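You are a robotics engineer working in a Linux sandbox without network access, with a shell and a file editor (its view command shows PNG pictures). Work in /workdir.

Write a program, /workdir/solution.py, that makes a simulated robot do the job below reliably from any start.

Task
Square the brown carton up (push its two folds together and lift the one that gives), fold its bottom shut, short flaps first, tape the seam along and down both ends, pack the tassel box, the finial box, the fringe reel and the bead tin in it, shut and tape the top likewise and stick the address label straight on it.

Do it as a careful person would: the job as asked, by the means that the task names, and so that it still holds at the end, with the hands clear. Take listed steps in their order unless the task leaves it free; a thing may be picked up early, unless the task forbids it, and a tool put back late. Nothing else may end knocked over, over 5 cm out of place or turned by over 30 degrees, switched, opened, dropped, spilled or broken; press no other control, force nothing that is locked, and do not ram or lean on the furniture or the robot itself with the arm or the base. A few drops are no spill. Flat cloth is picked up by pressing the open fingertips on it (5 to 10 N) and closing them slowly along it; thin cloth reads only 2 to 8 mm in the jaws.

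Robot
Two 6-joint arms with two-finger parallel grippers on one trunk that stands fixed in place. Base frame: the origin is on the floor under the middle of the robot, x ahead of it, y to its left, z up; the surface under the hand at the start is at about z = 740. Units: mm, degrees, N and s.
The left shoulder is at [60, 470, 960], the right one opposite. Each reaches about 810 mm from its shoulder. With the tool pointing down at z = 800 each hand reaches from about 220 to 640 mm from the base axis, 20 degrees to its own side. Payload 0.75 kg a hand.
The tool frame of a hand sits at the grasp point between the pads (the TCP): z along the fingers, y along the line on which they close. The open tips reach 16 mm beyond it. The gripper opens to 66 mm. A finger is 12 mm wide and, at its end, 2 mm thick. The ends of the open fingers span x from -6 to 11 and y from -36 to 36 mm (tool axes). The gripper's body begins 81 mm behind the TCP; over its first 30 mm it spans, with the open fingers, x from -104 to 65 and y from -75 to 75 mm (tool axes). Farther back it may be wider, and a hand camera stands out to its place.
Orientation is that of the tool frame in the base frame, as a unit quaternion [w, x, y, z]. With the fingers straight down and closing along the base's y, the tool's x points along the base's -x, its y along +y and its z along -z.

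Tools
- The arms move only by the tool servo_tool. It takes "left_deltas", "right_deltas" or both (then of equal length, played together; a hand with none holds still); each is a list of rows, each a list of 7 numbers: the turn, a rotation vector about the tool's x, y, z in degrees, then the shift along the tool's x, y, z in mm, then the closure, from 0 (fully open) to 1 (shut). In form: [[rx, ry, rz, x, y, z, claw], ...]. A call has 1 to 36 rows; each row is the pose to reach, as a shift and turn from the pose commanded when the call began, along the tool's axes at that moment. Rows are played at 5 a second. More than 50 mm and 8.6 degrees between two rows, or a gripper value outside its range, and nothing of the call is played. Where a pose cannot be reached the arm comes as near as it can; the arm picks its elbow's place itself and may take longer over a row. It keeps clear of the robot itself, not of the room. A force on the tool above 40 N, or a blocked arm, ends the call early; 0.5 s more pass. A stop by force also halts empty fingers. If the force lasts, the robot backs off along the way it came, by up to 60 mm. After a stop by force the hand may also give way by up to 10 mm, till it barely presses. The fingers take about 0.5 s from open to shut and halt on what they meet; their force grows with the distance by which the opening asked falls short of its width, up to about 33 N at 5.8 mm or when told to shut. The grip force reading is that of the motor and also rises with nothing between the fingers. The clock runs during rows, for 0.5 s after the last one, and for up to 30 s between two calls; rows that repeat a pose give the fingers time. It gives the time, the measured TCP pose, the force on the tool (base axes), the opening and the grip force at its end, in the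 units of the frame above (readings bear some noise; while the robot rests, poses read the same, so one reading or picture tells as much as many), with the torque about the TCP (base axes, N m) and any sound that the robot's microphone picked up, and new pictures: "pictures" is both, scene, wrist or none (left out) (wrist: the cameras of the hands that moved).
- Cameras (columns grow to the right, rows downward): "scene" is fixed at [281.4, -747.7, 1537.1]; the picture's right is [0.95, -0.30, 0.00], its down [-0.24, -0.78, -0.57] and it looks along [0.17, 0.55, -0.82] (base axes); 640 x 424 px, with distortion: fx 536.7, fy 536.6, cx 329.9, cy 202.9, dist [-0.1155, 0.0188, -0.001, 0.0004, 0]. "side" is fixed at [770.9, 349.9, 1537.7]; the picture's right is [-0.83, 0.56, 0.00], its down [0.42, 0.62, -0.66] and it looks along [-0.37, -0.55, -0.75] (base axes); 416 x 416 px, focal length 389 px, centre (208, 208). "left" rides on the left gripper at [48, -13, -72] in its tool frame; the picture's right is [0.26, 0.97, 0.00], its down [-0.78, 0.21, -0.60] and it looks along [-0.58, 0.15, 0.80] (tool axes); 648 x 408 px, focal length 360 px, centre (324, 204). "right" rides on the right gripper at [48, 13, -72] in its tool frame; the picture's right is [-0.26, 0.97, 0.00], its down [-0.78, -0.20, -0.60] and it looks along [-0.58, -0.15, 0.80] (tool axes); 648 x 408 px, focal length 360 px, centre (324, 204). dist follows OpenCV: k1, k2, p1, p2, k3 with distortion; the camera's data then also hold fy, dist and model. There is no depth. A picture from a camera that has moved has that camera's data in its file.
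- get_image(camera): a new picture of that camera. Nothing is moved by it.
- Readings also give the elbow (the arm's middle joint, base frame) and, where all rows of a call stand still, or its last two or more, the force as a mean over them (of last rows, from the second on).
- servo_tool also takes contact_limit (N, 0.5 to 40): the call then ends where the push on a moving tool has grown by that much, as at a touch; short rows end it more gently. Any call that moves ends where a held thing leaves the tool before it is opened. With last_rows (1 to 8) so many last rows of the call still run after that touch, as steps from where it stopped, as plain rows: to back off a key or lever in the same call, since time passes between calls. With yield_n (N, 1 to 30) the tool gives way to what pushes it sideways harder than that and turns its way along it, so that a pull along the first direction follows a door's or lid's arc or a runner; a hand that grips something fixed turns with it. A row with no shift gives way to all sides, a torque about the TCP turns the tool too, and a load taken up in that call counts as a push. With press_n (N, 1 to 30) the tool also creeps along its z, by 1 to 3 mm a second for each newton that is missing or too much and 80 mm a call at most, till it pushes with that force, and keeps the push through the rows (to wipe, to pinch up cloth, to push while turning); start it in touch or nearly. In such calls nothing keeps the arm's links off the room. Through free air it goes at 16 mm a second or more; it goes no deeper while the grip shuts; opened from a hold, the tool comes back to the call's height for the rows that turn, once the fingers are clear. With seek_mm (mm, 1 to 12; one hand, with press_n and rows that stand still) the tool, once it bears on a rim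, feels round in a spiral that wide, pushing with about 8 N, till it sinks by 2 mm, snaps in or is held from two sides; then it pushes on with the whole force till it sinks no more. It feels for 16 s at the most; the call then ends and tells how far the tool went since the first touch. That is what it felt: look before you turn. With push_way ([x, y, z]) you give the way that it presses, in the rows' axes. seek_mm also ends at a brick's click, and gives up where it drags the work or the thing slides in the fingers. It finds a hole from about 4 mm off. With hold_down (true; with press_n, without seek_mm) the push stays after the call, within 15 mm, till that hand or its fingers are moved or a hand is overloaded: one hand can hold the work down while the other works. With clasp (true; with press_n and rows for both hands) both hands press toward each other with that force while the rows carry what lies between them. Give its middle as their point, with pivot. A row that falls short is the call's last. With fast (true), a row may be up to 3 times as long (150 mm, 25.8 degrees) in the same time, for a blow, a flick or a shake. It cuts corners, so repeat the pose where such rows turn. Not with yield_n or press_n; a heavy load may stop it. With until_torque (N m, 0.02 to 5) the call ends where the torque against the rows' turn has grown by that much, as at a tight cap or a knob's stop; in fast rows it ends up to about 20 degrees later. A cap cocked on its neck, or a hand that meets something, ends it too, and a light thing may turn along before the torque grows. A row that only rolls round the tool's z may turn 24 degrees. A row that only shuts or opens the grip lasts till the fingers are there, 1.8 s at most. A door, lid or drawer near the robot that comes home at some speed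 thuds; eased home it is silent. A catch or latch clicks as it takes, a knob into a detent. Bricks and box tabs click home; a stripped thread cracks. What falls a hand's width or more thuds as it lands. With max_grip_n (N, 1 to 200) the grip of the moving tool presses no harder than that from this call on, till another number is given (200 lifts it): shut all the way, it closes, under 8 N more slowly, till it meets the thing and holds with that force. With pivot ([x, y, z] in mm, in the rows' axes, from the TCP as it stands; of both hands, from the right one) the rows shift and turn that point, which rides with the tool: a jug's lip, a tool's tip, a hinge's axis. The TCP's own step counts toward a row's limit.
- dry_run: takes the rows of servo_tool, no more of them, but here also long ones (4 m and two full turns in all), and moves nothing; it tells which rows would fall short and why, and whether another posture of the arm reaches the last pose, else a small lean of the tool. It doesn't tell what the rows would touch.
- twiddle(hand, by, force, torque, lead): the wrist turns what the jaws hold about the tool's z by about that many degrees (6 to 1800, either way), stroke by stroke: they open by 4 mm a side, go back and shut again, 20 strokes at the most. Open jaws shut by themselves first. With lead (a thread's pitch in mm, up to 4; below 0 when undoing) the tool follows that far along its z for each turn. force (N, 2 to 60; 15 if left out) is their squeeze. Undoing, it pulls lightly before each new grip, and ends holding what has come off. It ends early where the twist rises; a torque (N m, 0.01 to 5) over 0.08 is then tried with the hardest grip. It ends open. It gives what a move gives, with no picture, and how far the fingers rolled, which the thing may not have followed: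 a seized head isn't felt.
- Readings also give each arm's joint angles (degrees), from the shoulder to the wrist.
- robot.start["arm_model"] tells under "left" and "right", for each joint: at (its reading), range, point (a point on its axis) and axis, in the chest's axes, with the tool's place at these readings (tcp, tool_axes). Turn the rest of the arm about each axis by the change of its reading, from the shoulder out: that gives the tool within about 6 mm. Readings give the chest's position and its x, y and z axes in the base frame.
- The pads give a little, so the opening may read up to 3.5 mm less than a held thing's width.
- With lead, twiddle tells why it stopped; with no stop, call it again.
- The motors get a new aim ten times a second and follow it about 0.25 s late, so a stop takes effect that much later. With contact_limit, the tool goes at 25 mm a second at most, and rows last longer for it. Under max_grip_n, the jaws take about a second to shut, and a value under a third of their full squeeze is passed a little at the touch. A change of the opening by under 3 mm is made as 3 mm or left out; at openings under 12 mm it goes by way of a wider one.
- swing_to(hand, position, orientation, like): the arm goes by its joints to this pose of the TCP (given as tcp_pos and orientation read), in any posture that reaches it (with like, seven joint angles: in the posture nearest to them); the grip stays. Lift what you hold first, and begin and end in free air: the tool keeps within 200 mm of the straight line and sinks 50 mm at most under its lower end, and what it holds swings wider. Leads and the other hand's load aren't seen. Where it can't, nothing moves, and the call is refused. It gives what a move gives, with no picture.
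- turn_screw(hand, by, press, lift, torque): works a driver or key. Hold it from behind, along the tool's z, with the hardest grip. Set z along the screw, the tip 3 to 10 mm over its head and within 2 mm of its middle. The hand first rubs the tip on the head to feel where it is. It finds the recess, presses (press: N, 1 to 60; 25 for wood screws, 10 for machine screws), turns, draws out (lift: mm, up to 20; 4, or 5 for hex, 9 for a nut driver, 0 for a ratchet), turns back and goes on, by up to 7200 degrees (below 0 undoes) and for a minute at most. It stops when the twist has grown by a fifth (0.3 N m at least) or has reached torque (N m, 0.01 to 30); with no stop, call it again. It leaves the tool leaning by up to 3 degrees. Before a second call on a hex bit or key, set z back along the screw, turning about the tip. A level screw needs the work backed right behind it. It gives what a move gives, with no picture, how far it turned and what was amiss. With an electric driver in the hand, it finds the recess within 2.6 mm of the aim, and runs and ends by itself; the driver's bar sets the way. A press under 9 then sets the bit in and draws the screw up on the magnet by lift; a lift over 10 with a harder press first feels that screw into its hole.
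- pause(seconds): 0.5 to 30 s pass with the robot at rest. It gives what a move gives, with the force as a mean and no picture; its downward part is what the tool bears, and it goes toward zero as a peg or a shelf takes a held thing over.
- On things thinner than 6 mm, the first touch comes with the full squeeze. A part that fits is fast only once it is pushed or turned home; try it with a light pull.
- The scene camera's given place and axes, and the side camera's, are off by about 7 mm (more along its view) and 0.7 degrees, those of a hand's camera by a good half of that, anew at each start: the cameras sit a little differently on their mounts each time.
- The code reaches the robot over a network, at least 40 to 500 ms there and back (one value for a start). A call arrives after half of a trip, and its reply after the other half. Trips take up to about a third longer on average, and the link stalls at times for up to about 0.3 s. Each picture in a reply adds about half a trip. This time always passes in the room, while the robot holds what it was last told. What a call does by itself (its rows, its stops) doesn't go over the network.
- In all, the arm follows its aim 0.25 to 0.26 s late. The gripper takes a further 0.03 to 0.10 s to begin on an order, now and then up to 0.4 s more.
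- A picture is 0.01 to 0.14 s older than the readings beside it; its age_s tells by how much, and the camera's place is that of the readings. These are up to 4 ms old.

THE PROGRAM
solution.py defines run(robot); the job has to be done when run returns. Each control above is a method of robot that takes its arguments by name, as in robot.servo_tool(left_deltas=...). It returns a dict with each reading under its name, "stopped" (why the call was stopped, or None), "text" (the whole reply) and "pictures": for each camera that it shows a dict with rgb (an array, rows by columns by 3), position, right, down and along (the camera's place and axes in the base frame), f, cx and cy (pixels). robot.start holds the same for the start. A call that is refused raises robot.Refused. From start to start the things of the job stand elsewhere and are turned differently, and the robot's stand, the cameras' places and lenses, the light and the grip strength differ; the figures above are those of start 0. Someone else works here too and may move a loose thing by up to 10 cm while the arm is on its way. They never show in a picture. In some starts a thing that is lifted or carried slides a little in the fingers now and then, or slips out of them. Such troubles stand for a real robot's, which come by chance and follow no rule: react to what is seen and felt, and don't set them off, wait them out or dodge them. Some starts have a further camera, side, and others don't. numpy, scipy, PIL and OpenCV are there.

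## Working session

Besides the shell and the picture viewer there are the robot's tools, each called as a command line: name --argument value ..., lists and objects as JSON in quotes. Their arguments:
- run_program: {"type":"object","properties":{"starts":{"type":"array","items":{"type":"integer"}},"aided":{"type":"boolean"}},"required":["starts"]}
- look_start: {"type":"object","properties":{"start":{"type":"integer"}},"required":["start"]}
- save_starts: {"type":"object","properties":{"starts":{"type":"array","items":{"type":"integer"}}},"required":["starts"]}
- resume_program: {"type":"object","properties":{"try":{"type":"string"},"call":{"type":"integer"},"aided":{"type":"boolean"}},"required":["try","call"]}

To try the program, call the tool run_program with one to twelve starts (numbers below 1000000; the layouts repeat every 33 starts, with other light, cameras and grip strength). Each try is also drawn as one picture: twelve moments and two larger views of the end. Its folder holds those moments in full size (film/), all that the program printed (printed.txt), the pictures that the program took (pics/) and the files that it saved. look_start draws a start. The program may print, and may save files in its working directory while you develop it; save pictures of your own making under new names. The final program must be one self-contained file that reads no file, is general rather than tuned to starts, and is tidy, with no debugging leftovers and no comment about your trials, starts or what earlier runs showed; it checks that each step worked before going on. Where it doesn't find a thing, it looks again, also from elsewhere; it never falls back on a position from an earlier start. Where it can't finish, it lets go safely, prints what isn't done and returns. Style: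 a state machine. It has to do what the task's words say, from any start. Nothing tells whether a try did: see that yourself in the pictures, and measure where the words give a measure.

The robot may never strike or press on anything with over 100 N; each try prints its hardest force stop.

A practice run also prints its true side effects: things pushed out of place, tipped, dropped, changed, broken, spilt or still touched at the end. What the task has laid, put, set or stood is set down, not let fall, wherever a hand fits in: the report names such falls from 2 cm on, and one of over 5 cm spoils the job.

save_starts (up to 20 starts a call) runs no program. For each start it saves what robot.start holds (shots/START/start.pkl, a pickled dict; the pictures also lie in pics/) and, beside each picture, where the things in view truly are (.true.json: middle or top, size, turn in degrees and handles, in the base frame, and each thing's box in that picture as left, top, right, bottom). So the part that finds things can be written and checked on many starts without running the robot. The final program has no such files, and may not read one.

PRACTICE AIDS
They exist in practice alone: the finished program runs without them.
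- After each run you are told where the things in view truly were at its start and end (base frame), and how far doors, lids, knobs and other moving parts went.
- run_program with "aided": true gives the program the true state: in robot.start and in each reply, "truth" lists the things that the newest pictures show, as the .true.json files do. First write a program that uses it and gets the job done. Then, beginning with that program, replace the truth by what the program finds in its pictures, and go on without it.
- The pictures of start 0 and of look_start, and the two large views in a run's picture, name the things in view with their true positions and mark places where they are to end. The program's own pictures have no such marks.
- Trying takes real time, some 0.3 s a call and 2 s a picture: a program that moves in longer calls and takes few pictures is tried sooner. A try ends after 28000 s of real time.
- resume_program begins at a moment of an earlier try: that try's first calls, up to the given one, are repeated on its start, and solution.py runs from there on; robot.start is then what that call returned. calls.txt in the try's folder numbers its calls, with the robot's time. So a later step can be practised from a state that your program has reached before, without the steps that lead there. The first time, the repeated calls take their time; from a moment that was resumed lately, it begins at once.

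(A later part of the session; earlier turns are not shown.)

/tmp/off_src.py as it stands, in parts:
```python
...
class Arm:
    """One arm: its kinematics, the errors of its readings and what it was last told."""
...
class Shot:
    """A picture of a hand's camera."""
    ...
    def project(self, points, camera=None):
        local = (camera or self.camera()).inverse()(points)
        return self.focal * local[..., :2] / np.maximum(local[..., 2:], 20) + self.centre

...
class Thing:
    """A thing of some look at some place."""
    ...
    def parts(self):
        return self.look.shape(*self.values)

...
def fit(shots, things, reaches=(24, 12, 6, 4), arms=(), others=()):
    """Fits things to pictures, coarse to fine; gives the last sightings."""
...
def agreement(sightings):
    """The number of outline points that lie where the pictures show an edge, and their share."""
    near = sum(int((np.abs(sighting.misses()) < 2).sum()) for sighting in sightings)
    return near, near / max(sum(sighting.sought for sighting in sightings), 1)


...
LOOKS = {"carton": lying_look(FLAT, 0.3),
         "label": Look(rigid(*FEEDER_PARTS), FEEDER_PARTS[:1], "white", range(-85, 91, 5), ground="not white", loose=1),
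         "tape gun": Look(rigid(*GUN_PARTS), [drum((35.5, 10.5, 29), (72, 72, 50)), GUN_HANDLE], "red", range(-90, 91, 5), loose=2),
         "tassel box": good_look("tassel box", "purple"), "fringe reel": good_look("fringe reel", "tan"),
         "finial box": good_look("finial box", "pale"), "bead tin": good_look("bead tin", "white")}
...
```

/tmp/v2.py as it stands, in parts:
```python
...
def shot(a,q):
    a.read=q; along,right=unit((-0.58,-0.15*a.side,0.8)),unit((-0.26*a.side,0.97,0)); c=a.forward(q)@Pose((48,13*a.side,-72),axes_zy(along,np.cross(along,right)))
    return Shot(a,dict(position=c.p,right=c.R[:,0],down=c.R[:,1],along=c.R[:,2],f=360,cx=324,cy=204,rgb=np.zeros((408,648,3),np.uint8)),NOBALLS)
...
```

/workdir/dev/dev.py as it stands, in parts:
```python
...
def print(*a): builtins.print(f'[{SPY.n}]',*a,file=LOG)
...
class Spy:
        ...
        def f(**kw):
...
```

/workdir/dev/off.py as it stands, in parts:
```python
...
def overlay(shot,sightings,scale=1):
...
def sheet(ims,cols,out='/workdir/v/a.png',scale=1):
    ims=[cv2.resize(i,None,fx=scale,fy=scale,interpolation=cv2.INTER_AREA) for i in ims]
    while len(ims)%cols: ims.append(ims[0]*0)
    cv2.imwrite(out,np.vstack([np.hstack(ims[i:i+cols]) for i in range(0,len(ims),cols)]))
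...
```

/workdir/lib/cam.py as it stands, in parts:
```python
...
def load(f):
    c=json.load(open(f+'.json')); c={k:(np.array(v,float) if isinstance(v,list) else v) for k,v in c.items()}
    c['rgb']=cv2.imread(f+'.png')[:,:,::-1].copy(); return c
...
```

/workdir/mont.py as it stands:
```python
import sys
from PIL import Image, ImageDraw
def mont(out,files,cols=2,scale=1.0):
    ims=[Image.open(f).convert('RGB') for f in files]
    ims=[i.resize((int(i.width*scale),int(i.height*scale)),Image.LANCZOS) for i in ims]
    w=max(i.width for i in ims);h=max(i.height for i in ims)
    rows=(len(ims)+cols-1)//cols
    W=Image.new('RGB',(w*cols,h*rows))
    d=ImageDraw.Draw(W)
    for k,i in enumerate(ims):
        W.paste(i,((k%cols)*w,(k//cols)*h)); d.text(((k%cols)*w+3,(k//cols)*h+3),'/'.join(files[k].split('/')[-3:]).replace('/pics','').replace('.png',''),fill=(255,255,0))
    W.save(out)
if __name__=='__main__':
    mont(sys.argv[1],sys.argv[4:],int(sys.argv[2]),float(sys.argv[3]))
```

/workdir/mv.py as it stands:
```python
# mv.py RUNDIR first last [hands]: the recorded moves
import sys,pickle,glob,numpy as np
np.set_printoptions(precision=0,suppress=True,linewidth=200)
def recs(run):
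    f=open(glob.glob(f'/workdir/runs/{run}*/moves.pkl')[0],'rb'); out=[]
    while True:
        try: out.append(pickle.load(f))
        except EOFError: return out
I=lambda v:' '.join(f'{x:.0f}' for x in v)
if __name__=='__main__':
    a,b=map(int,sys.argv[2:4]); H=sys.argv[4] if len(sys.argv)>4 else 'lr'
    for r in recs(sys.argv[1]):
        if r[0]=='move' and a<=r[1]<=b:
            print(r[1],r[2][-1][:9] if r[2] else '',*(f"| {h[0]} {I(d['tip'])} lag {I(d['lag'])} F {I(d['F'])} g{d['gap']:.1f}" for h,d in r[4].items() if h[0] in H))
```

```bash
cd /workdir; cat dev/dev.py dev/off.py; cat lg.sh mk.sh; ls runs | tail -12
```

```text
# ---------------------------------------------------------------- dev wrapper (not part of the final program)
import pickle, glob, sys, traceback, builtins, time as _time
np.set_printoptions(precision=1,suppress=True,linewidth=200)
LOG=open('log.txt','a',buffering=1); REC=open('moves.pkl','ab',buffering=0)
def print(*a): builtins.print(f'[{SPY.n}]',*a,file=LOG)
TN={'label':'address label','carton':'brown carton','tape gun':'red tape gun',**{g:g for g in GOODS}}
STACK=[]; CFG=dict(fallback=True,stop=None,peek=True)
class Spy:
    def __init__(s,r): s.r=r; s.start=r.start; s.Refused=r.Refused; s.n=s.moved=0; s.t=0; s.truth={}; s.when={}; s.see(r.start)
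    def see(s,r):
        s.t=r.get('time',s.t)
        if r.get('pictures'):
            T={t['name']:t for t in r.get('truth',[])}; I=T.get('brown carton inside')
            if I and 'brown carton' not in T:
                x,y,z=I['top']; h=heading(I['yaw']+90)
                for z0,k,zf,tilt in ((828.5,45,742,0),(748,86.75,792,90),(921,-86.75,876,90)):
                    if abs(z-z0)<2.6: T['brown carton']=dict(centre=[x+k*h[0],y+k*h[1],zf],yaw=I['yaw'],tilt=tilt)
            for n,t in T.items(): s.truth[n]=t; s.when[n]=s.n
    def __getattr__(s,k):
        def f(**kw):
            s.n+=1
            try: r=getattr(s.r,k)(**kw)
            except s.Refused as e: print('   REFUSED',k,str(e)[:200]); raise
            s.see(r); s.last=r
            if k!='get_image': s.moved=s.n
            ex=[l for l in r['text'].split('\n') if not l.startswith(('time','left_','right_','chest','right joints','left joints','stops so far','taken'))]
            if ex: print('   !',STACK[-1:],[e[:150] for e in ex])
            return r
        return f
    def fresh(s): return {n:t for n,t in s.truth.items() if s.when[n]>=s.moved}
def keyed(fn):
    f=globals()[fn]
    def g(*a):
        l=f(*a); l.key=(fn,*a); return l
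    globals()[fn]=g
keyed('lying_look'); keyed('standing_look')
for _n,_l in LOOKS.items(): _l.key=('LOOKS',_n)
def look_of(k): return LOOKS[k[1]] if k[0]=='LOOKS' else globals()[k[0]](*k[1:])
class Pk(pickle.Pickler):
    def persistent_id(s,o):
        if isinstance(o,Look): return ('look',o.key)
        if isinstance(o,Spy): return ('spy',)
        if isinstance(o,Shot): return ('none',)
        if isinstance(o,type) and globals().get(o.__name__) is o and o.__module__==Pose.__module__: return ('cls',o.__name__)
class Unpk(pickle.Unpickler):
    def persistent_load(s,k): return look_of(k[1]) if k[0]=='look' else SPY if k[0]=='spy' else None if k[0]=='none' else globals()[k[1]]
def true_carton(T):
    "(kind, x, y, yaw, wall, upper flaps by name)"
    F=T.get('brown carton')
    if not F: return None
    now={''.join(w[0] for w in n[13:].replace(' flap','').split()):t['now'] for n,t in T.items() if 'now' in t and n.startswith('brown')}
    wall=now.get('lw',now.get('rw',90)); yaw=wrap(F['yaw']+180-90)+90
    if F['tilt']<20: return 'lying',*F['centre'][:2],yaw,wall,now
    if abs(F['tilt']-90)>15: return 'tilted',*F['centre'][:2],yaw,wall,now
    end='bottom' if F['centre'][2]>835 else 'top'; c,s=cos_sin(wall)
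    p=on_table(*F['centre'][:2],yaw)((-c*85,(s*85+1.75)*(1 if end=='top' else -1),0))
    return end,*p[:2].round(1).tolist(),yaw,wall,now
def say_carton(T):
    c=true_carton(T)
    return '? '+str(T.get('brown carton left wall',{}).get('now')) if not c else f'{c[0]} {c[1]:.0f} {c[2]:.0f} {c[3]:.0f} z{T["brown carton"]["centre"][2]:.0f} t{T["brown carton"]["tilt"]} '+' '.join(f'{k}={v:.0f}' for k,v in sorted(c[5].items()) if k not in('bw','rw'))
def true_thing(name,T):
    if name=='carton':
        c=true_carton(T)
        if not c or c[0]=='tilted': return None
        if c[0]=='lying': t=Thing(lying_look(c[4],1),*c[1:4]); return t
        e=c[0][0]; f=[c[5].get(k+e,45) for k in 'flbr']; t=Thing(standing_look(c[0],(f[1]+f[3])/2,(f[0]+f[2])/2),*c[1:4]); return t
    u=T.get(TN[name])
    return u and Thing(LOOKS[name],*u['centre'][:2],wrap(u['yaw']+90*(name=='label')) if len(LOOKS[name].yaws)>1 else 0)
def off_truth(name,thing,T):
    u=true_thing(name,T)
    if not u or not thing: return u,None
    d=thing.values[:3]-u.values[:3]; d[2]=wrap(d[2],180 if 'box' in name else 360)
    return u,d
_snap=snap
def snap(robot,arm):
    shot=_snap(robot,arm); shot.n=SPY.n; o=robot.other(arm); p=dict(SPY.last['pictures'][arm.name]); p.pop('rgb')
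    pickle.dump(('shot',SPY.n,arm.name,arm.read,arm.errors.copy(),p,o.balls(o.read),SPY.fresh()),REC); return shot
_see=Scene.see
def see(s,name,shots,looks=None):
    exp=s[name].values.copy() if name in s.things else None; t0=_time.process_time()
    pickle.dump(('see',SPY.n,name,[h.n for h in shots],[l.key for l in looks or [LOOKS[name]]],exp,{n:(t.look.key,t.values.copy()) for n,t in s.things.items() if n!=name}),REC)
    ok=_see(s,name,shots,looks); T=SPY.fresh(); u,d=off_truth(name,s[name] if ok else None,T)
    print(f'   see {name}',s[name].values if ok else 'NOT FOUND','off',d,f'cpu{_time.process_time()-t0:.1f}',say_carton(T) if name=='carton' else '')
    if u and (d is None or np.abs(d).max()>9 or len(u.values)!=len(s[name].values)):
        print('   VISION FAIL',name,u.values)
        if CFG['fallback']: s.note(name,u); return True
    return ok
Scene.see=see
_calibrate=calibrate
def calibrate(shots,arms):
    t0=_time.process_time(); seen=_calibrate(shots,arms)
    print(f'   calibrated cpu{_time.process_time()-t0:.0f}',{n:off_truth(n,t,SPY.truth)[1] for n,t in seen.items()}); pickle.dump({**{TN[n]:dict(centre=list(t.values[:2]),yaw=t.values[2]-{'carton':180,'label':90}.get(n,0)) for n,t in seen.items()},**SPY.truth},open('truth0.pkl','wb')); return seen
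_move=Robot.move
def move(s,*legs,**kw):
    n0=SPY.n
    try: return _move(s,*legs,**kw)
    finally: pickle.dump(('move',SPY.n,tuple(STACK),sys._getframe(1).f_lineno,{h:dict(tip=a.pose((0,0,TIP)),lag=a.pose(a.point)-a.aimed(a.point),turn=rotvec_of(a.pose.R@a.aimed.R.T),F=a.force,push=a.push,gap=a.gap,q=a.read) for h,a in s.arms.items()}),REC)
Robot.move=move
def peek(tag):
    if CFG['peek']:
        for c in ('scene','side'):
            if c in SPY.start.get('pictures',{}) or CFG.get('side'): SPY.get_image(camera=c)
        print(f'   after {tag}:',say_carton(SPY.fresh()))
def traced(owner,fn,look=False):
    f=getattr(owner,fn) if owner else globals()[fn]
    def g(*a,**k):
        STACK.append(fn)
        try: return f(*a,**k)
        finally:
            STACK.pop()
            if look: peek(fn)
    setattr(owner,fn,g) if owner else globals().__setitem__(fn,g)
for _f in 'drag_carton start_folds square_carton turn_carton slide_carton fold_short_flaps fold_long_flaps tape_seam stow take_label stick_label'.split(): traced(None,_f,True)
for _f in 'take_gun return_gun hover_over_gun look_from'.split(): traced(None,_f)
for _f in 'hover pick put'.split(): traced(Hold,_f)
class Stop(Exception): pass
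def stated(name):
    f=getattr(Job,name)
    def g(s):
        print(f'== {name} {s.end} t={SPY.t:.0f}')
        if CFG['stop']==(name,s.end): raise Stop
        Pk(open(f'ck{SPY.n}.pkl','wb')).dump((s,name,SPY.n,SPY.truth,SPY.when)); builtins.print(SPY.n,SPY.t,name,file=open('ck.txt','a'))
        return f(s)
    g.__name__=name; setattr(Job,name,g)
_names=[n for n in Job.__dict__]
for _n in _names[_names.index('survey'):]:
    if callable(getattr(Job,_n)) and not _n.startswith('_'): stated(_n)
def run(robot):
    global SPY
    SPY=Spy(robot)
    try:
        if robot.start.get('time',1)>0.5:
            C=[]
            for l in open('/workdir/dev/resume.txt'):
                r,n=l.split(); C+=[(abs(float(x.split()[1])-SPY.t),r,n) for x in open(f'/workdir/runs/{r}/ck.txt') if x.split()[0]==n]
            _,r,n=min(C); CFG['side']=bool(glob.glob(f'/workdir/runs/{r}/pics/*side.png'))
            job,name,SPY.n,SPY.truth,SPY.when=Unpk(open(f'/workdir/runs/{r}/ck{n}.pkl','rb')).load(); print('resumed',r,n)
            for k,v in Job(type('L',(),{'start':pickle.load(open('/workdir/shots/0/start.pkl','rb'))})).__dict__.items(): job.__dict__.setdefault(k,v)
            if 'experiment' in globals(): return experiment(job)
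            job.survey=getattr(job,name)
        else: job=Job(SPY)
        job.run()
        print(f'END t={SPY.t:.0f}',say_carton(SPY.truth))
    except Stop: print('STOPPED')
    except Exception: print('CRASH',traceback.format_exc()[-900:])
# offline: loads the sources
import glob,pickle,json,sys,time
_src=''.join(open(f).read()+'\n' for f in sorted(glob.glob('/workdir/src/[1-8]*.py')))
open('/tmp/off_src.py','w').write(_src); exec(compile(_src,'/tmp/off_src.py','exec'))
np.set_printoptions(precision=1,suppress=True,linewidth=220)
def overlay(shot,sightings,scale=1):
    im=np.ascontiguousarray((shot.rgb[:,:,::-1]*255).astype(np.uint8)); im[~shot.free]//=2
    im=cv2.resize(im,None,fx=scale,fy=scale,interpolation=cv2.INTER_CUBIC)
    for s in sightings:
        if s.shot is not shot or not len(s.found): continue
        P=shot.project(s.points(np.vstack(s.thing.parts())))
        for p,q,m in zip(P,s.found,s.misses()):
            a,b=[tuple(np.round(((x+.5)*scale-.5)*4).astype(int).tolist()) for x in(p,q)]
            cv2.line(im,a,b,(0,0,255),1,shift=2); cv2.circle(im,a,4,(0,255,0) if abs(m)<2 else (0,0,255),-1,shift=2)
    return im
def sheet(ims,cols,out='/workdir/v/a.png',scale=1):
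    ims=[cv2.resize(i,None,fx=scale,fy=scale,interpolation=cv2.INTER_AREA) for i in ims]
    while len(ims)%cols: ims.append(ims[0]*0)
    cv2.imwrite(out,np.vstack([np.hstack(ims[i:i+cols]) for i in range(0,len(ims),cols)]))
NOBALLS=(np.zeros((0,3)),np.zeros(0))
def survey(s,run=54):
    out,T=pickle.load(open(f'/workdir/runs/{run:03d}_start{s}/survey.pkl','rb')); arms={h:Arm(h) for h in HANDS}; shots=[]
    for h,q,p,oq,_ in out:
        a=arms[h]; a.read=q; o=arms[HANDS[h=='left']]; shots.append(Shot(a,p,o.balls(oq)))
    return arms,shots,T
STARTS=(18,1,4,6,7,9,20,21)
def calibrated(s):
    arms,shots,T=survey(s); E,V=pickle.load(open('/tmp/cal54.pkl','rb'))[s]
    for h in HANDS: arms[h].errors=E[h].copy()
    return arms,shots,T,V
TN={'label':'address label','carton':'brown carton','tape gun':'red tape gun',**{g:g for g in GOODS}}
def report(th,T):
    o=[]
    for n,t in th.items():
        if TN[n] not in T: continue
        u=T[TN[n]]; dy=wrap(t.values[2]-u['yaw']-{'carton':180,'label':90}.get(n,0),180 if 'box' in n else 360) if t.spread[2]>1 else 0
        o.append(f'{n[:4]} {t.values[0]-u["centre"][0]:.0f} {t.values[1]-u["centre"][1]:.0f} {dy:.1f}')
    return ' | '.join(o)
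#!/bin/bash
# lg.sh RUNDIRPREFIX [grep -E pattern] [from call] [to call]: compact log
for d in /workdir/runs/$1*; do echo "--- $(basename $d)"; awk -F'[][]' -v a=${3:-0} -v b=${4:-9999} '!/^\[/ || ($2>=a && $2<=b)' $d/log.txt | grep -E "${2:-.}" | sed -E "s/ [bflr][bt]=-?0( |$)/\1/g; s/ [bflr][bt]=-?0( |$)/\1/g; s/ z742 t0//; s/ cpu0\.[0-9]//; s/[]['(){},]//g; s/ \(the readings.*//; s/the commanded pose.*//; s/  */ /g" | cut -c1-${W:-150}; done
#!/bin/bash
# mk.sh ['python line' | file].. : solution.py = sources + dev wrapper + extras
cd /workdir; (for f in src/[1-8]*.py dev/dev.py; do cat $f; echo; echo; done; for x in "$@"; do if [ -f "$x" ]; then cat "$x"; else echo "$x"; fi; done) > solution.py; python3 -m py_compile solution.py
055_start2
055_start5
056_start18
057_start18
058_start18
059_start18
060_start0
060_start11
060_start18
060_start19
060_start2
060_start5
```

```bash
cd /workdir; W=200 ./lg.sh 060 'after turn|after fold_sh|after square|after slide|== fold|== stand|!' | head -120
```

```text
--- 060_start0
87 after square_carton: lying 380 -226 88 lt=-0 lw=72
90 == stand_up bottom t=187
97 after turn_carton: bottom 370 -84 106 z876 t90 lt=-0 lw=88
97 == stand_up bottom t=210
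102 == fold_short bottom t=222
105 ! fold_short_flaps stopped in row 25 right hand: the force on the tool passed its limit at 40 N the readings are from after the stop; 
107 after fold_short_flaps: bottom 376 -83 161 z880 t92 fb=-1 lb=1 lw=28 rb=2 rt=-1
109 == fold_short bottom t=241
113 ! slide_carton right hand out of reach approached as far as the arm can: row 10 row 10: joint 5 at its end 1 is at the shoulder; short by 19.0 mm and 3.0 degrees
118 after slide_carton: bottom 385 -79 169 z876 t90 ft=-0 lb=1 lw=53 rb=1
129 after slide_carton: bottom 385 -79 169 z876 t90 ft=-0 lb=1 lw=53 rb=1
140 after slide_carton: bottom 385 -79 169 z876 t90 ft=-0 lb=1 lw=53 rb=1
151 after slide_carton: bottom 385 -79 169 z876 t90 ft=-0 lb=1 lw=53 rb=1
162 after slide_carton: bottom 385 -79 169 z876 t90 ft=-0 lb=1 lw=53 rb=1
173 after slide_carton: bottom 385 -79 169 z876 t90 ft=-0 lb=1 lw=53 rb=1
184 after slide_carton: bottom 385 -79 169 z876 t90 ft=-0 lb=1 lw=53 rb=1
195 after slide_carton: bottom 385 -79 169 z876 t90 ft=-0 lb=1 lw=53 rb=1
--- 060_start11
79 after square_carton: lying 387 -195 83 bt=-1 lt=1 lw=72
82 == stand_up bottom t=164
89 after turn_carton: bottom 372 -86 106 z876 t90 bt=-1 lt=1 lw=88
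89 == stand_up bottom t=187
94 == fold_short bottom t=199
97 ! fold_short_flaps stopped in row 25 right hand: the force on the tool passed its limit at 40 N the readings are from after the stop; 
99 after fold_short_flaps: bottom 379 -84 163 z880 t92 bb=-1 fb=-1 lb=2 lw=29 rb=2
101 == fold_short bottom t=216
110 after slide_carton: bottom 359 -105 145 z876 t90 fb=-1 ft=1 lb=1 lw=56 rb=1
121 after slide_carton: bottom 358 -104 145 z876 t90 fb=-1 ft=1 lb=1 lw=56 rb=1
132 after slide_carton: bottom 358 -103 145 z876 t90 fb=-1 ft=1 lb=1 lw=56 rb=1
143 after slide_carton: bottom 358 -103 145 z876 t90 fb=-1 ft=1 lb=1 lw=56 rb=1
154 after slide_carton: bottom 358 -103 145 z876 t90 fb=-1 ft=1 lb=1 lw=56 rb=1
165 after slide_carton: bottom 358 -103 145 z876 t90 fb=-1 ft=1 lb=1 lw=56 rb=1
176 after slide_carton: bottom 358 -103 145 z876 t90 fb=-1 ft=1 lb=1 lw=56 rb=1
187 after slide_carton: bottom 358 -103 145 z876 t90 fb=-1 ft=1 lb=1 lw=56 rb=1
--- 060_start18
70 after square_carton: lying 386 -148 88 lt=-0 lw=73
73 == stand_up bottom t=149
80 after turn_carton: bottom 373 -80 107 z876 t90 lt=-0 lw=88
80 == stand_up bottom t=168
85 == fold_short bottom t=180
91 after fold_short_flaps: bottom 365 -71 178 z876 t90 bt=1 fb=-1 lb=1 lw=52 rb=2
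91 == fold_long bottom t=197
96 after slide_carton: bottom 365 -71 178 z876 t90 bt=1 fb=-1 lb=1 lw=52 rb=2
98 == fold_long bottom t=207
103 after slide_carton: bottom 365 -71 178 z876 t90 fb=-1 lb=1 lw=52 rb=2
105 == fold_long bottom t=211
110 after slide_carton: bottom 365 -71 178 z876 t90 fb=-1 lb=1 lw=52 rb=2
112 == fold_long bottom t=215
117 after slide_carton: bottom 365 -71 178 z876 t90 fb=-1 lb=1 lw=52 rb=2
119 == fold_long bottom t=220
--- 060_start19
62 after square_carton: lying 421 -148 108 lt=-0 lw=74
65 == stand_up bottom t=128
72 after turn_carton: bottom 369 -87 108 z876 t90 bt=2 lw=86
72 == stand_up bottom t=146
77 == fold_short bottom t=158
80 ! fold_short_flaps stopped in row 25 right hand: the force on the tool passed its limit at 41 N the readings are from after the stop; 
82 after fold_short_flaps: bottom 376 -92 163 z878 t91 bb=-1 fb=-1 ft=-1 lb=1 lw=26 rb=2 rt=-1
84 == fold_short bottom t=174
89 after slide_carton: bottom 402 -143 170 z876 t90 lb=1 lw=56 rb=1
91 == fold_short bottom t=184
96 after slide_carton: bottom 402 -143 170 z876 t90 lb=1 lw=56 rb=1
98 == fold_short bottom t=189
103 after slide_carton: bottom 402 -143 170 z876 t90 lb=1 lw=56 rb=1
105 == fold_short bottom t=193
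--- 060_start2
87 after square_carton: lying 394 -209 74 lt=0 lw=73
90 == stand_up bottom t=184
91 ! turn_carton the left wrist leant on something up to 11 N
92 ! turn_carton the left wrist leant on something up to 12 N
95 after turn_carton: bottom 361 -81 109 z876 t90 lt=0 lw=85
95 == stand_up bottom t=202
98 == fold_short bottom t=210
101 ! fold_short_flaps stopped in row 25 right hand: the force on the tool passed its limit at 40 N the readings are from after the stop; 
103 after fold_short_flaps: bottom 375 -74 160 z877 t90 bb=-3 fb=-3 ft=-1 lb=4 lw=27 rb=4
105 == fold_short bottom t=227
114 after slide_carton: bottom 353 -97 145 z876 t90 bb=-1 bt=1 fb=-1 lb=1 lw=58 rb=1
125 after slide_carton: bottom 353 -95 145 z876 t90 bb=-1 bt=1 fb=-1 lb=1 lw=58 rb=1
136 after slide_carton: bottom 352 -92 145 z876 t90 bb=-1 bt=1 fb=-1 lb=1 lw=59 rb=1
147 after slide_carton: bottom 352 -92 145 z876 t90 bb=-1 bt=1 fb=-1 lb=1 lw=59 rb=1
158 after slide_carton: bottom 353 -92 145 z876 t90 bb=-1 bt=1 fb=-1 lb=1 lw=59 rb=1
169 after slide_carton: bottom 352 -91 145 z876 t90 bb=-1 bt=1 fb=-1 lb=1 lw=59 rb=1
180 after slide_carton: bottom 352 -90 145 z876 t90 bb=-1 bt=1 fb=-1 lb=1 lw=60 rb=1
191 after slide_carton: bottom 352 -90 145 z876 t90 bb=-1 bt=1 fb=-1 lb=1 lw=60 rb=1
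--- 060_start5
98 after square_carton: lying 404 -152 87 lt=-0 lw=74
101 == stand_up bottom t=220
108 after turn_carton: bottom 368 -79 106 z876 t90 lt=-0 lw=89
108 == stand_up bottom t=241
113 == fold_short bottom t=254
116 ! fold_short_flaps stopped in row 25 right hand: the force on the tool passed its limit at 40 N the readings are from after the stop; 
118 after fold_short_flaps: bottom 377 -74 160 z878 t91 bb=-2 fb=-1 ft=-1 lb=1 lw=29 rb=3
120 == fold_short bottom t=274
129 after slide_carton: bottom 386 -94 166 z876 t90 bb=-1 lb=1 lw=54 rb=1
140 after slide_carton: bottom 386 -94 166 z876 t90 bb=-1 lb=1 lw=54 rb=1
151 after slide_carton: bottom 386 -94 166 z876 t90 bb=-1 lb=1 lw=54 rb=1
157 ! slide_carton right hand out of reach approached as far as the arm can: row 13 row 13: joint 2 at its end 1 is at the shoulder; short by 9.0 mm and 2.0 degrees
162 after slide_carton: bottom 386 -94 166 z876 t90 bb=-1 lb=1 lw=54 rb=1
173 after slide_carton: bottom 386 -94 166 z876 t90 bb=-1 lb=1 lw=54 rb=1
184 after slide_carton: bottom 386 -94 166 z876 t90 bb=-1 lb=1 lw=54 rb=1
195 after slide_carton: bottom 386 -94 166 z876 t90 bb=-1 lb=1 lw=54 rb=1
206 after slide_carton: bottom 386 -94 166 z876 t90 bb=-1 lb=1 lw=54 rb=1
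```

```bash
cd /workdir; W=220 ./lg.sh 060_start18 . 78 92; python3 mv.py 060_start18 84 90; ls runs/060_start18 runs/060_start18/film; ls runs/060_start18/pics | awk -F_ '$1>=78 && $1<=92' | grep png
```

```text
--- 060_start18
80 after turn_carton: bottom 373 -80 107 z876 t90 lt=-0 lw=88
80 == stand_up bottom t=168
85 see carton NOT FOUND off None cpu1.0 bottom 373 -80 107 z876 t90 lt=-0 lw=88
85 VISION FAIL carton 373. -80.2 107. 90. 0.1 -0. 0.1 -0. 
85 == fold_short bottom t=180
91 after fold_short_flaps: bottom 365 -71 178 z876 t90 bt=1 fb=-1 lb=1 lw=52 rb=2
91 == fold_long bottom t=197
86 fold_shor | l 328 71 1047 lag 1 0 -1 F -5 7 -4 g21.8 | r 419 -231 1048 lag -0 1 -0 F -9 -4 -4 g18.9
87 fold_shor | l 333 57 974 lag 2 0 1 F 1 -0 4 g21.8 | r 416 -217 973 lag 1 0 0 F 2 0 4 g18.9
88 fold_shor | l 352 10 910 lag 8 -6 34 F -8 12 20 g21.8 | r 407 -160 909 lag 5 16 33 F -11 -5 25 g21.1
89 fold_shor | l 347 5 1029 lag 0 -0 -4 F -0 0 -5 g18.7 | r 400 -166 1030 lag 1 -1 -2 F 0 0 -5 g21.1
runs/060_start18:
calls.txt
ck.txt
ck0.pkl
ck105.pkl
ck112.pkl
ck119.pkl
ck23.pkl
ck33.pkl
ck42.pkl
ck47.pkl
ck50.pkl
ck58.pkl
ck70.pkl
ck73.pkl
ck80.pkl
ck85.pkl
ck91.pkl
ck98.pkl
film
film.png
log.txt
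moves.pkl
pics
printed.txt
solution.py
truth0.pkl

runs/060_start18/film:
00_0s.png
01_23s.png
02_57s.png
03_76s.png
04_94s.png
05_119s.png
06_128s.png
07_144s.png
08_168s.png
09_197s.png
10_209s.png
11_220s.png
086_scene.png
087_side.png
089_left.png
090_right.png
```

```bash
cd /workdir; ls runs/060_start18/pics | grep png | tr '\n' ' '; cat runs/060_start18/calls.txt | sed -n 78,95p | cut -c1-120; python3 mont.py v/a.png 2 1 runs/060_start18/film/08_168s.png runs/060_start18/film/09_197s.png runs/060_start18/pics/089_left.png runs/060_start18/pics/090_right.png
```

```text
000_left.png 000_right.png 000_scene.png 000_side.png 005_left.png 006_right.png 008_left.png 009_right.png 012_left.png 013_right.png 015_left.png 016_right.png 019_left.png 020_right.png 022_left.png 023_right.png 026_left.png 027_right.png 031_left.png 043_left.png 057_scene.png 058_side.png 060_left.png 061_right.png 071_scene.png 072_side.png 074_left.png 075_right.png 086_scene.png 087_side.png 089_left.png 090_right.png 098_scene.png 099_side.png 104_left.png 105_right.png 112_scene.png 113_side.png 115_left.png 116_right.png 117_scene.png 118_side.png 122_left.png 123_right.png 124_scene.png 125_side.png 129_left.png 130_right.png 131_scene.png 132_side.png 136_left.png 137_right.png 138_scene.png 139_side.png 78 168.0 s servo_tool
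79 168.1 s get_image
80 168.2 s get_image
81 176.0 s servo_tool
82 177.2 s swing_to
83 179.7 s servo_tool
84 179.8 s get_image
85 179.9 s get_image
86 187.4 s servo_tool
87 188.4 s servo_tool
88 194.1 s servo_tool
89 197.3 s servo_tool
90 197.4 s get_image
91 197.6 s get_image
92 203.6 s servo_tool
93 203.8 s get_image
94 203.9 s get_image
95 204.7 s get_image
```

View /workdir/v/a.png

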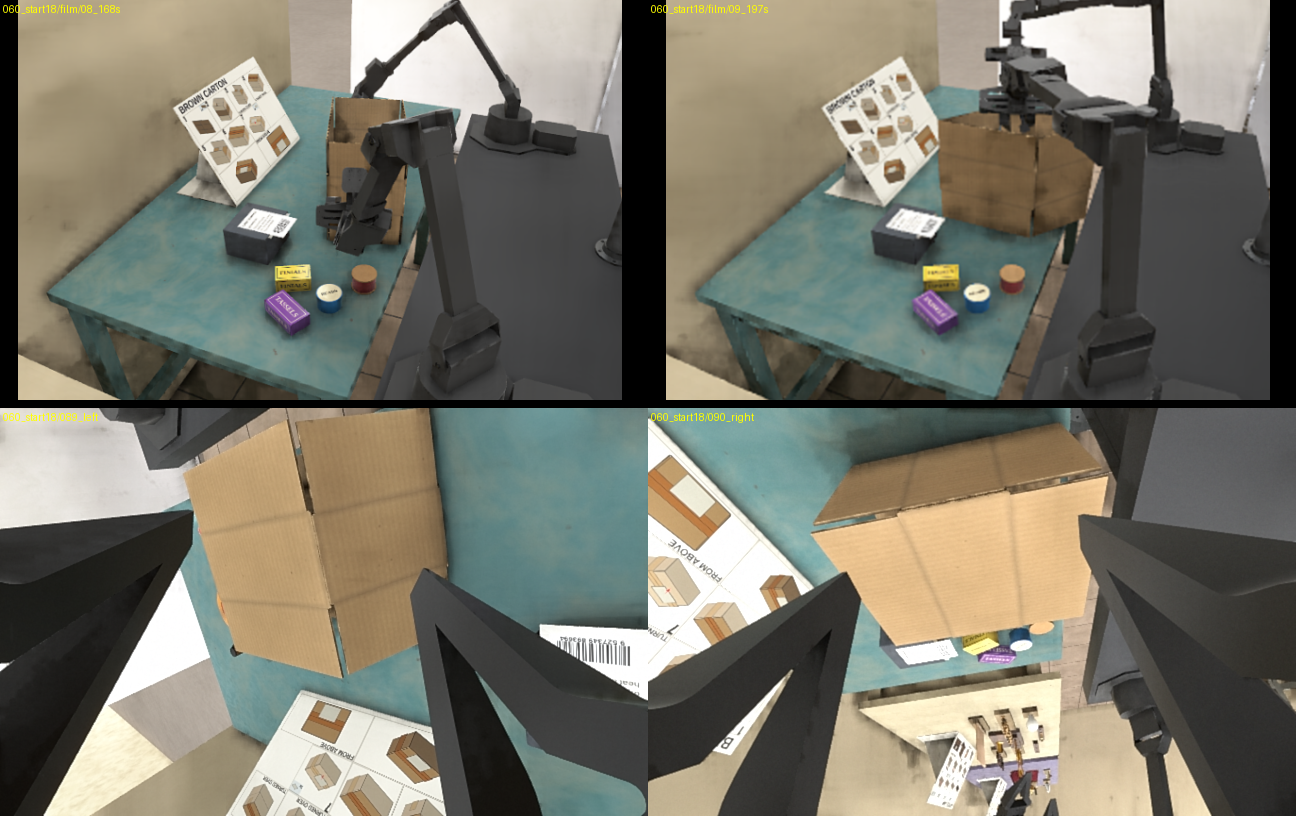

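```bash
cd /workdir; ls runs/060_start18/pics | grep -v png | head -3; cat runs/060_start18/pics/089_left.json | head -c 900; echo; grep -c . runs/060_start18/calls.txt; grep -n get_image runs/060_start18/calls.txt | cut -d: -f2 | cut -d' ' -f1 | tr '\n' ' '
```

```text
000_left.json
000_right.json
000_scene.json
{"position": [344.9, 194.3, 1164.6], "right": [0.2333, 0.6604, -0.7137], "down": [0.9458, 0.0166, 0.3245], "along": [0.226, -0.7507, -0.6208], "f": 359.7, "cx": 324.0, "cy": 204.0, "age_s": 0.017}
119
4 5 7 8 10 11 13 14 16 17 19 20 22 23 26 35 46 47 49 50 57 58 60 61 69 70 72 73 79 80 84 85 90 91 93 94 95 96 100 101 102 103 107 108 109 110 114 115 116 117 
```

```bash
cd /workdir; cat mv.py; cat >> dev/off.py <<'EOF'
from PIL import Image
def look_of(k): return LOOKS[k[1]] if k[0]=='LOOKS' else globals()[k[0]](*k[1:])
def records(run):
    out=[]
    with open(f'/workdir/runs/{run}/moves.pkl','rb') as f:
        while True:
            try: out.append(pickle.load(f))
            except EOFError: return out
def load_run(run):
    "shots by call number, and the 'see' records"
    R=records(run); shots={}
    J={tuple(json.load(open(f))['position']):f for f in sorted(glob.glob(f'/workdir/runs/{run}/pics/*.json')) if f.endswith(('left.json','right.json')) and 'true' not in f}
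    K=np.array(list(J)); F=list(J.values())
    class Lazy(dict):
        def __missing__(s,n):
            _,_,h,q,e,p,balls,T=next(r for r in R if r[0]=='shot' and r[1]==n)
            a=Arm(h); a.read=q; a.errors=e.copy(); f=F[np.argmin(np.abs(K-p['position']).sum(1))]
            sh=Shot(a,dict(p,rgb=np.array(Image.open(f[:-4]+'png').convert('RGB'))),balls); sh.truth=T; sh.file=f[:-4]+'png'; s[n]=sh; return sh
    return Lazy(),[r for r in R if r[0]=='see']
def others_of(see):
    o=[]
    for k,v in see[6].values():
        t=Thing(look_of(k),*v[:3]); t.values=v.copy(); o.append(t)
    return o
def wire(im,shot,parts,c=(0,255,255)):
    for part in parts:
        cv2.polylines(im,[cv2.convexHull(np.round(shot.project(part)).astype(np.int32))],True,c,1)
    return im
EOF
cat > /tmp/a.py <<'EOF'
exec(open('/workdir/dev/off.py').read())
S,sees=load_run('060_start18')
ims=[]
for see in sees:
    if see[1] in (85,):
        shots=[S[n] for n in see[3]]; th=Thing(look_of(see[4][0]),*see[5][:3]); print(see[4],see[5])
        for sh in shots: ims.append(wire(overlay(sh,[]),sh,th.parts()))
        s=fit(shots,[th],(30,15,8,4),others=others_of(see)); print(th.values,agreement(s),[(x.sought,len(x.found)) for x in s])
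        for sh in shots: ims.append(overlay(sh,s))
sheet(ims,2)
EOF
python3 /tmp/a.py
```

```text
# mv.py RUNDIR first last [hands]: the recorded moves
import sys,pickle,glob,numpy as np
np.set_printoptions(precision=0,suppress=True,linewidth=200)
def recs(run):
    f=open(glob.glob(f'/workdir/runs/{run}*/moves.pkl')[0],'rb'); out=[]
    while True:
        try: out.append(pickle.load(f))
        except EOFError: return out
I=lambda v:' '.join(f'{x:.0f}' for x in v)
if __name__=='__main__':
    a,b=map(int,sys.argv[2:4]); H=sys.argv[4] if len(sys.argv)>4 else 'lr'
    for r in recs(sys.argv[1]):
        if r[0]=='move' and a<=r[1]<=b:
            print(r[1],r[2][-1][:9] if r[2] else '',*(f"| {h[0]} {I(d['tip'])} lag {I(d['lag'])} F {I(d['F'])} g{d['gap']:.1f}" for h,d in r[4].items() if h[0] in H))
[('standing_look', 'bottom', 0, 0), ('lying_look', 74, 10)] [368. -82. 105.  90.   0.   0.   0.   0.]
[369.8 -81.5 106.7  92.    0.1   0.    1.1  -0.3] (98, 0.5664739884393064) [(76, 48), (97, 54)]
```

View /workdir/v/a.png

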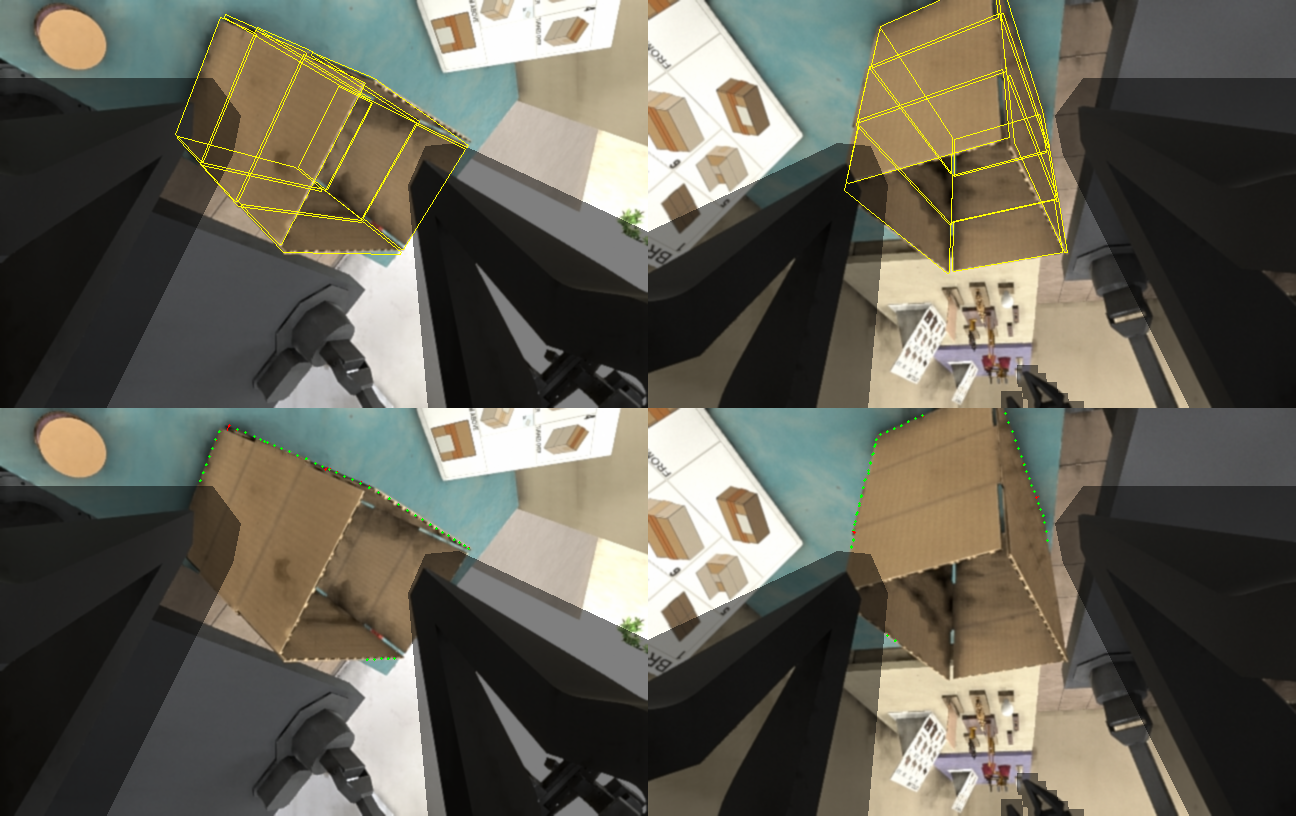

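```bash
cd /workdir; ls dev/old; ls -d runs/02[5-9]* runs/03[78]*; grep -n "def fold_short" -A32 runs/038*/solution.py | head -80; tail -32 runs/038*/solution.py; cat runs/038*/printed.txt | head -40 | cut -c1-200
```

```text
dev.py
e1.py
e2.py
e3.py
g.py
s1.py
runs/025_start18
runs/026_start18
runs/027_start18
runs/028_start18
runs/029_start18
runs/037_start18
runs/038_start18
428:def fold_short_flaps(robot, seam):
429-    """Bends both short flaps right down inside, so that they spring back to about level."""
430-    def both(angle, off=None, push=1.0):
431-        lean = np.interp(angle, (60, 90, 168), (35, 30, 1))
432-        off = np.interp(angle, (60, 168), (3, 6)) if off is None else off
433-        push *= np.interp(angle, (0, 25, 110, 168), (0, 3, 4, 7))
434-        return {"left": flap_way(seam, 180, angle, 50, aim(180, lean), off, 20, push),
435-                "right": flap_way(seam, 0, angle, 50, aim(0, lean, 180), off, 20, push)}
436-
437-    above = {name: raised(way, 75) for name, way in both(0, 35).items()}
438-    down = [both(angle) for angle in (*range(0, 166, 15), 168)]
439-    robot.travel(**{name: [above[name], *(leg[name] for leg in down)] for name in HANDS})
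440-    robot.move(both(0, 20))
441-    robot.move(*down, speed=50, spin=20)
442-    robot.move(*(both(angle, push=0) for angle in range(150, 44, -15)),
443-               {name: raised(way, 70) for name, way in both(45).items()}, speed=90)
444-
445-
446-def long_ways(seam, angle, off=4.0, push=0.0):
447-    return {"left": flap_way(seam, 90, angle, 65, aim(155, 55), off, 0, push),
448-            "right": flap_way(seam, -90, angle, 65, aim(-25, 55), off, 0, push)}
449-
450-
451-def hold_way(seam, height, gap, push=0.0):
452-    """The left fingertips astride the seam, on both long flaps."""
453-    return Way(seam @ tip_at((50, 0, height + 7), aim(180, 40)), gap=gap, push=-push * UP)
454-
455-
456-def fold_long_flaps(robot, seam):
457-    """Folds both long flaps at once; then the left hand alone holds them down."""
458-    above = {name: raised(way, 60) for name, way in long_ways(seam, 0, 25).items()}
459-    down = [long_ways(seam, angle, push=min(0.45 * angle, 9)) for angle in (0, 10, 20, 30, 45, 60, 75, 90)]
460-    robot.travel(left=[above["left"], *(leg["left"] for leg in down), hold_way(seam, 0, 34)],
def gun_report(d,tag,cams=('side',)):
    if hasattr(d,"dry"): return
    R=d.r.right; d.pic(*cams,tag=None); G=R.pose@d.mem['grip'].inverse(); A=R.aimed@d.mem['grip'].inverse(); S=d.mem['S']; c,h=gun_true(d)
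    v=G.inverse()(h)-G.inverse()(c); a=azimuth(-v)-azimuth((94,17)); b=np.degrees(np.arcsin(v[2]/95.5)); T=G@Pose(G.inverse()(c),rot_z(a)@rot_y(b)); T_=d.T; i=T_['brown carton inside']
    print(f'[{d.spy.n}]',tag,'roller true',S.inverse()(T(ROLLER)),'hand',S.inverse()(G(ROLLER)),'aim',S.inverse()(A(ROLLER)),'pry %.0f %.0f'%(a,b),'F',S.R.T@R.force,'gap',R.gap,'in',i['top'],i['yaw'],[round(T_['brown carton '+n+' flap']['now']) for n in ('front bottom','back bottom')],[n for n in T_ if 'tape' in n and 'gun' not in n])


def setK(d,K,**fl): d.mem.update(K=K,th=90,held=0,fl=fl)
def run(robot):
    d=Dev(robot,state=(29,155)); r=d.r; L,R=r.left,r.right; L.point=vec(0,0,TIP); R.point=vec(0,0,TIP)
    up_=lambda C,az,z=876: Pose((*C,z),rot_z(az)@rot_x(180))
    K=up_((400,-96),94); setK(d,K,lb=88,rb=88); K2=up_((390,-118),126)
    def tw(K,**k): return {'left':clasp_way(K,1,25,0,**k),'right':clasp_way(K,-1,25,0,**k)}
    r.move({h:Way(r.arms[h].aimed.shifted(vec(0,-60*r.arms[h].side,80))) for h in HANDS})
    lift=40*UP
    r.travel(**{h:[tw(K.shifted(170*UP),out=70)[h],tw(K)[h],tw(K.blend(K2,.5))[h],tw(K2)[h]] for h in HANDS})
    r.move(tw(K,out=25)); d.mem['held']=1
    r.move(tw(K),tw(K,push=14),speed=40)
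    r.move(*[tw(K.blend(K2,t).shifted(lift),push=14) for t in (0,.33,.66,1)],speed=80,spin=25)
    r.move(tw(K2,push=14),tw(K2,out=25),speed=40); setK(d,K2,lb=88,rb=88)
    r.move(tw(K2.shifted(200*UP),out=50)); d.pic('side',tag='moved'); d.save()
    if not hasattr(d,'dry'):
        i=d.T['brown carton inside']; K2=up_(i['top'][:2],i['yaw']+180)
    S=d.mem['S']=seam_of(K2); setK(d,K2,lb=88,rb=88); d.mem['held']=1
    fold_long_flaps(r,S); d.pic('side',tag='held'); d.save(); setK(d,K2,lb=90,rb=90,fb=90,bb=90)
    take_gun(r,Pose((459,-533,769),rot_z(5))); d.mem['grip']=GUN_GRIP; d.show(['right'])
    if hasattr(d,'dry'): R.carry={k:GUN_GRIP.inverse()(v) for k,v in gun_points().items()}
    w=lambda *a:roller_way(S,*a)
    path=[w(-175,60,95),w(-160,-55,95),w(-136,0,95),w(0,12,70),w(110,12,45),w(136,-70,38)]
    r.travel(right=path); r.go(R,path[1]); gun_report(d,'ready',('side','right')); d.save()


[164] moved F [321.0, -165.0, 876.0] -51.0 90 in [389.0, -111.0, 921.0] -51.0 bb=-1 bw=92 fb=-1 lb=84 lt=-0 lw=88 rb=88 rt=0 rw=88
== checkpoint 164 
[172] held F [284.0, -241.0, 876.0] -28.0 90 in [324.0, -164.0, 921.0] -28.0 bb=23 bt=-2 bw=92 fb=49 lb=89 lt=-0 lw=88 rb=88 rw=88
== checkpoint 172 
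[177]  r tip [ 417.5 -551.9 1084.7] err [-1.1  1.6 -3.3] [ 0.3  0.  -0. ] F [-0.2 -0.2 -9.8] gap 21.8 j [ -22  -22  113 -162  -60  -32]
Traceback (most recent call last):
  File "solution.py", line 284, in swing
    reply = self.link.swing_to(hand=arm.name, position=pose.p.tolist(), orientation=to_quaternion(pose.R),
  File "solution.py", line 509, in f
    s.n+=1; r=getattr(s.r,k)(**kw); s.see(r); s.last=r
              ~~~~~~~~~~~~~~^^^^^^
Refused: it found no way there; nothing moved

During handling of the above exception, another exception occurred:

Traceback (most recent call last):
  File "solution.py", line 622, in run
    r.travel(right=path); r.go(R,path[1]); gun_report(d,'ready',('side','right')); d.save()
    ~~~~~~~~^^^^^^^^^^^^
  File "solution.py", line 376, in travel
    self.swing(arm, q)
    ~~~~~~~~~~^^^^^^^^
  File "solution.py", line 287, in swing
    raise Trouble(f"the {arm.name} arm cannot swing: {why}")
<run_path>.Trouble: the right arm cannot swing: it found no way there; nothing moved
```

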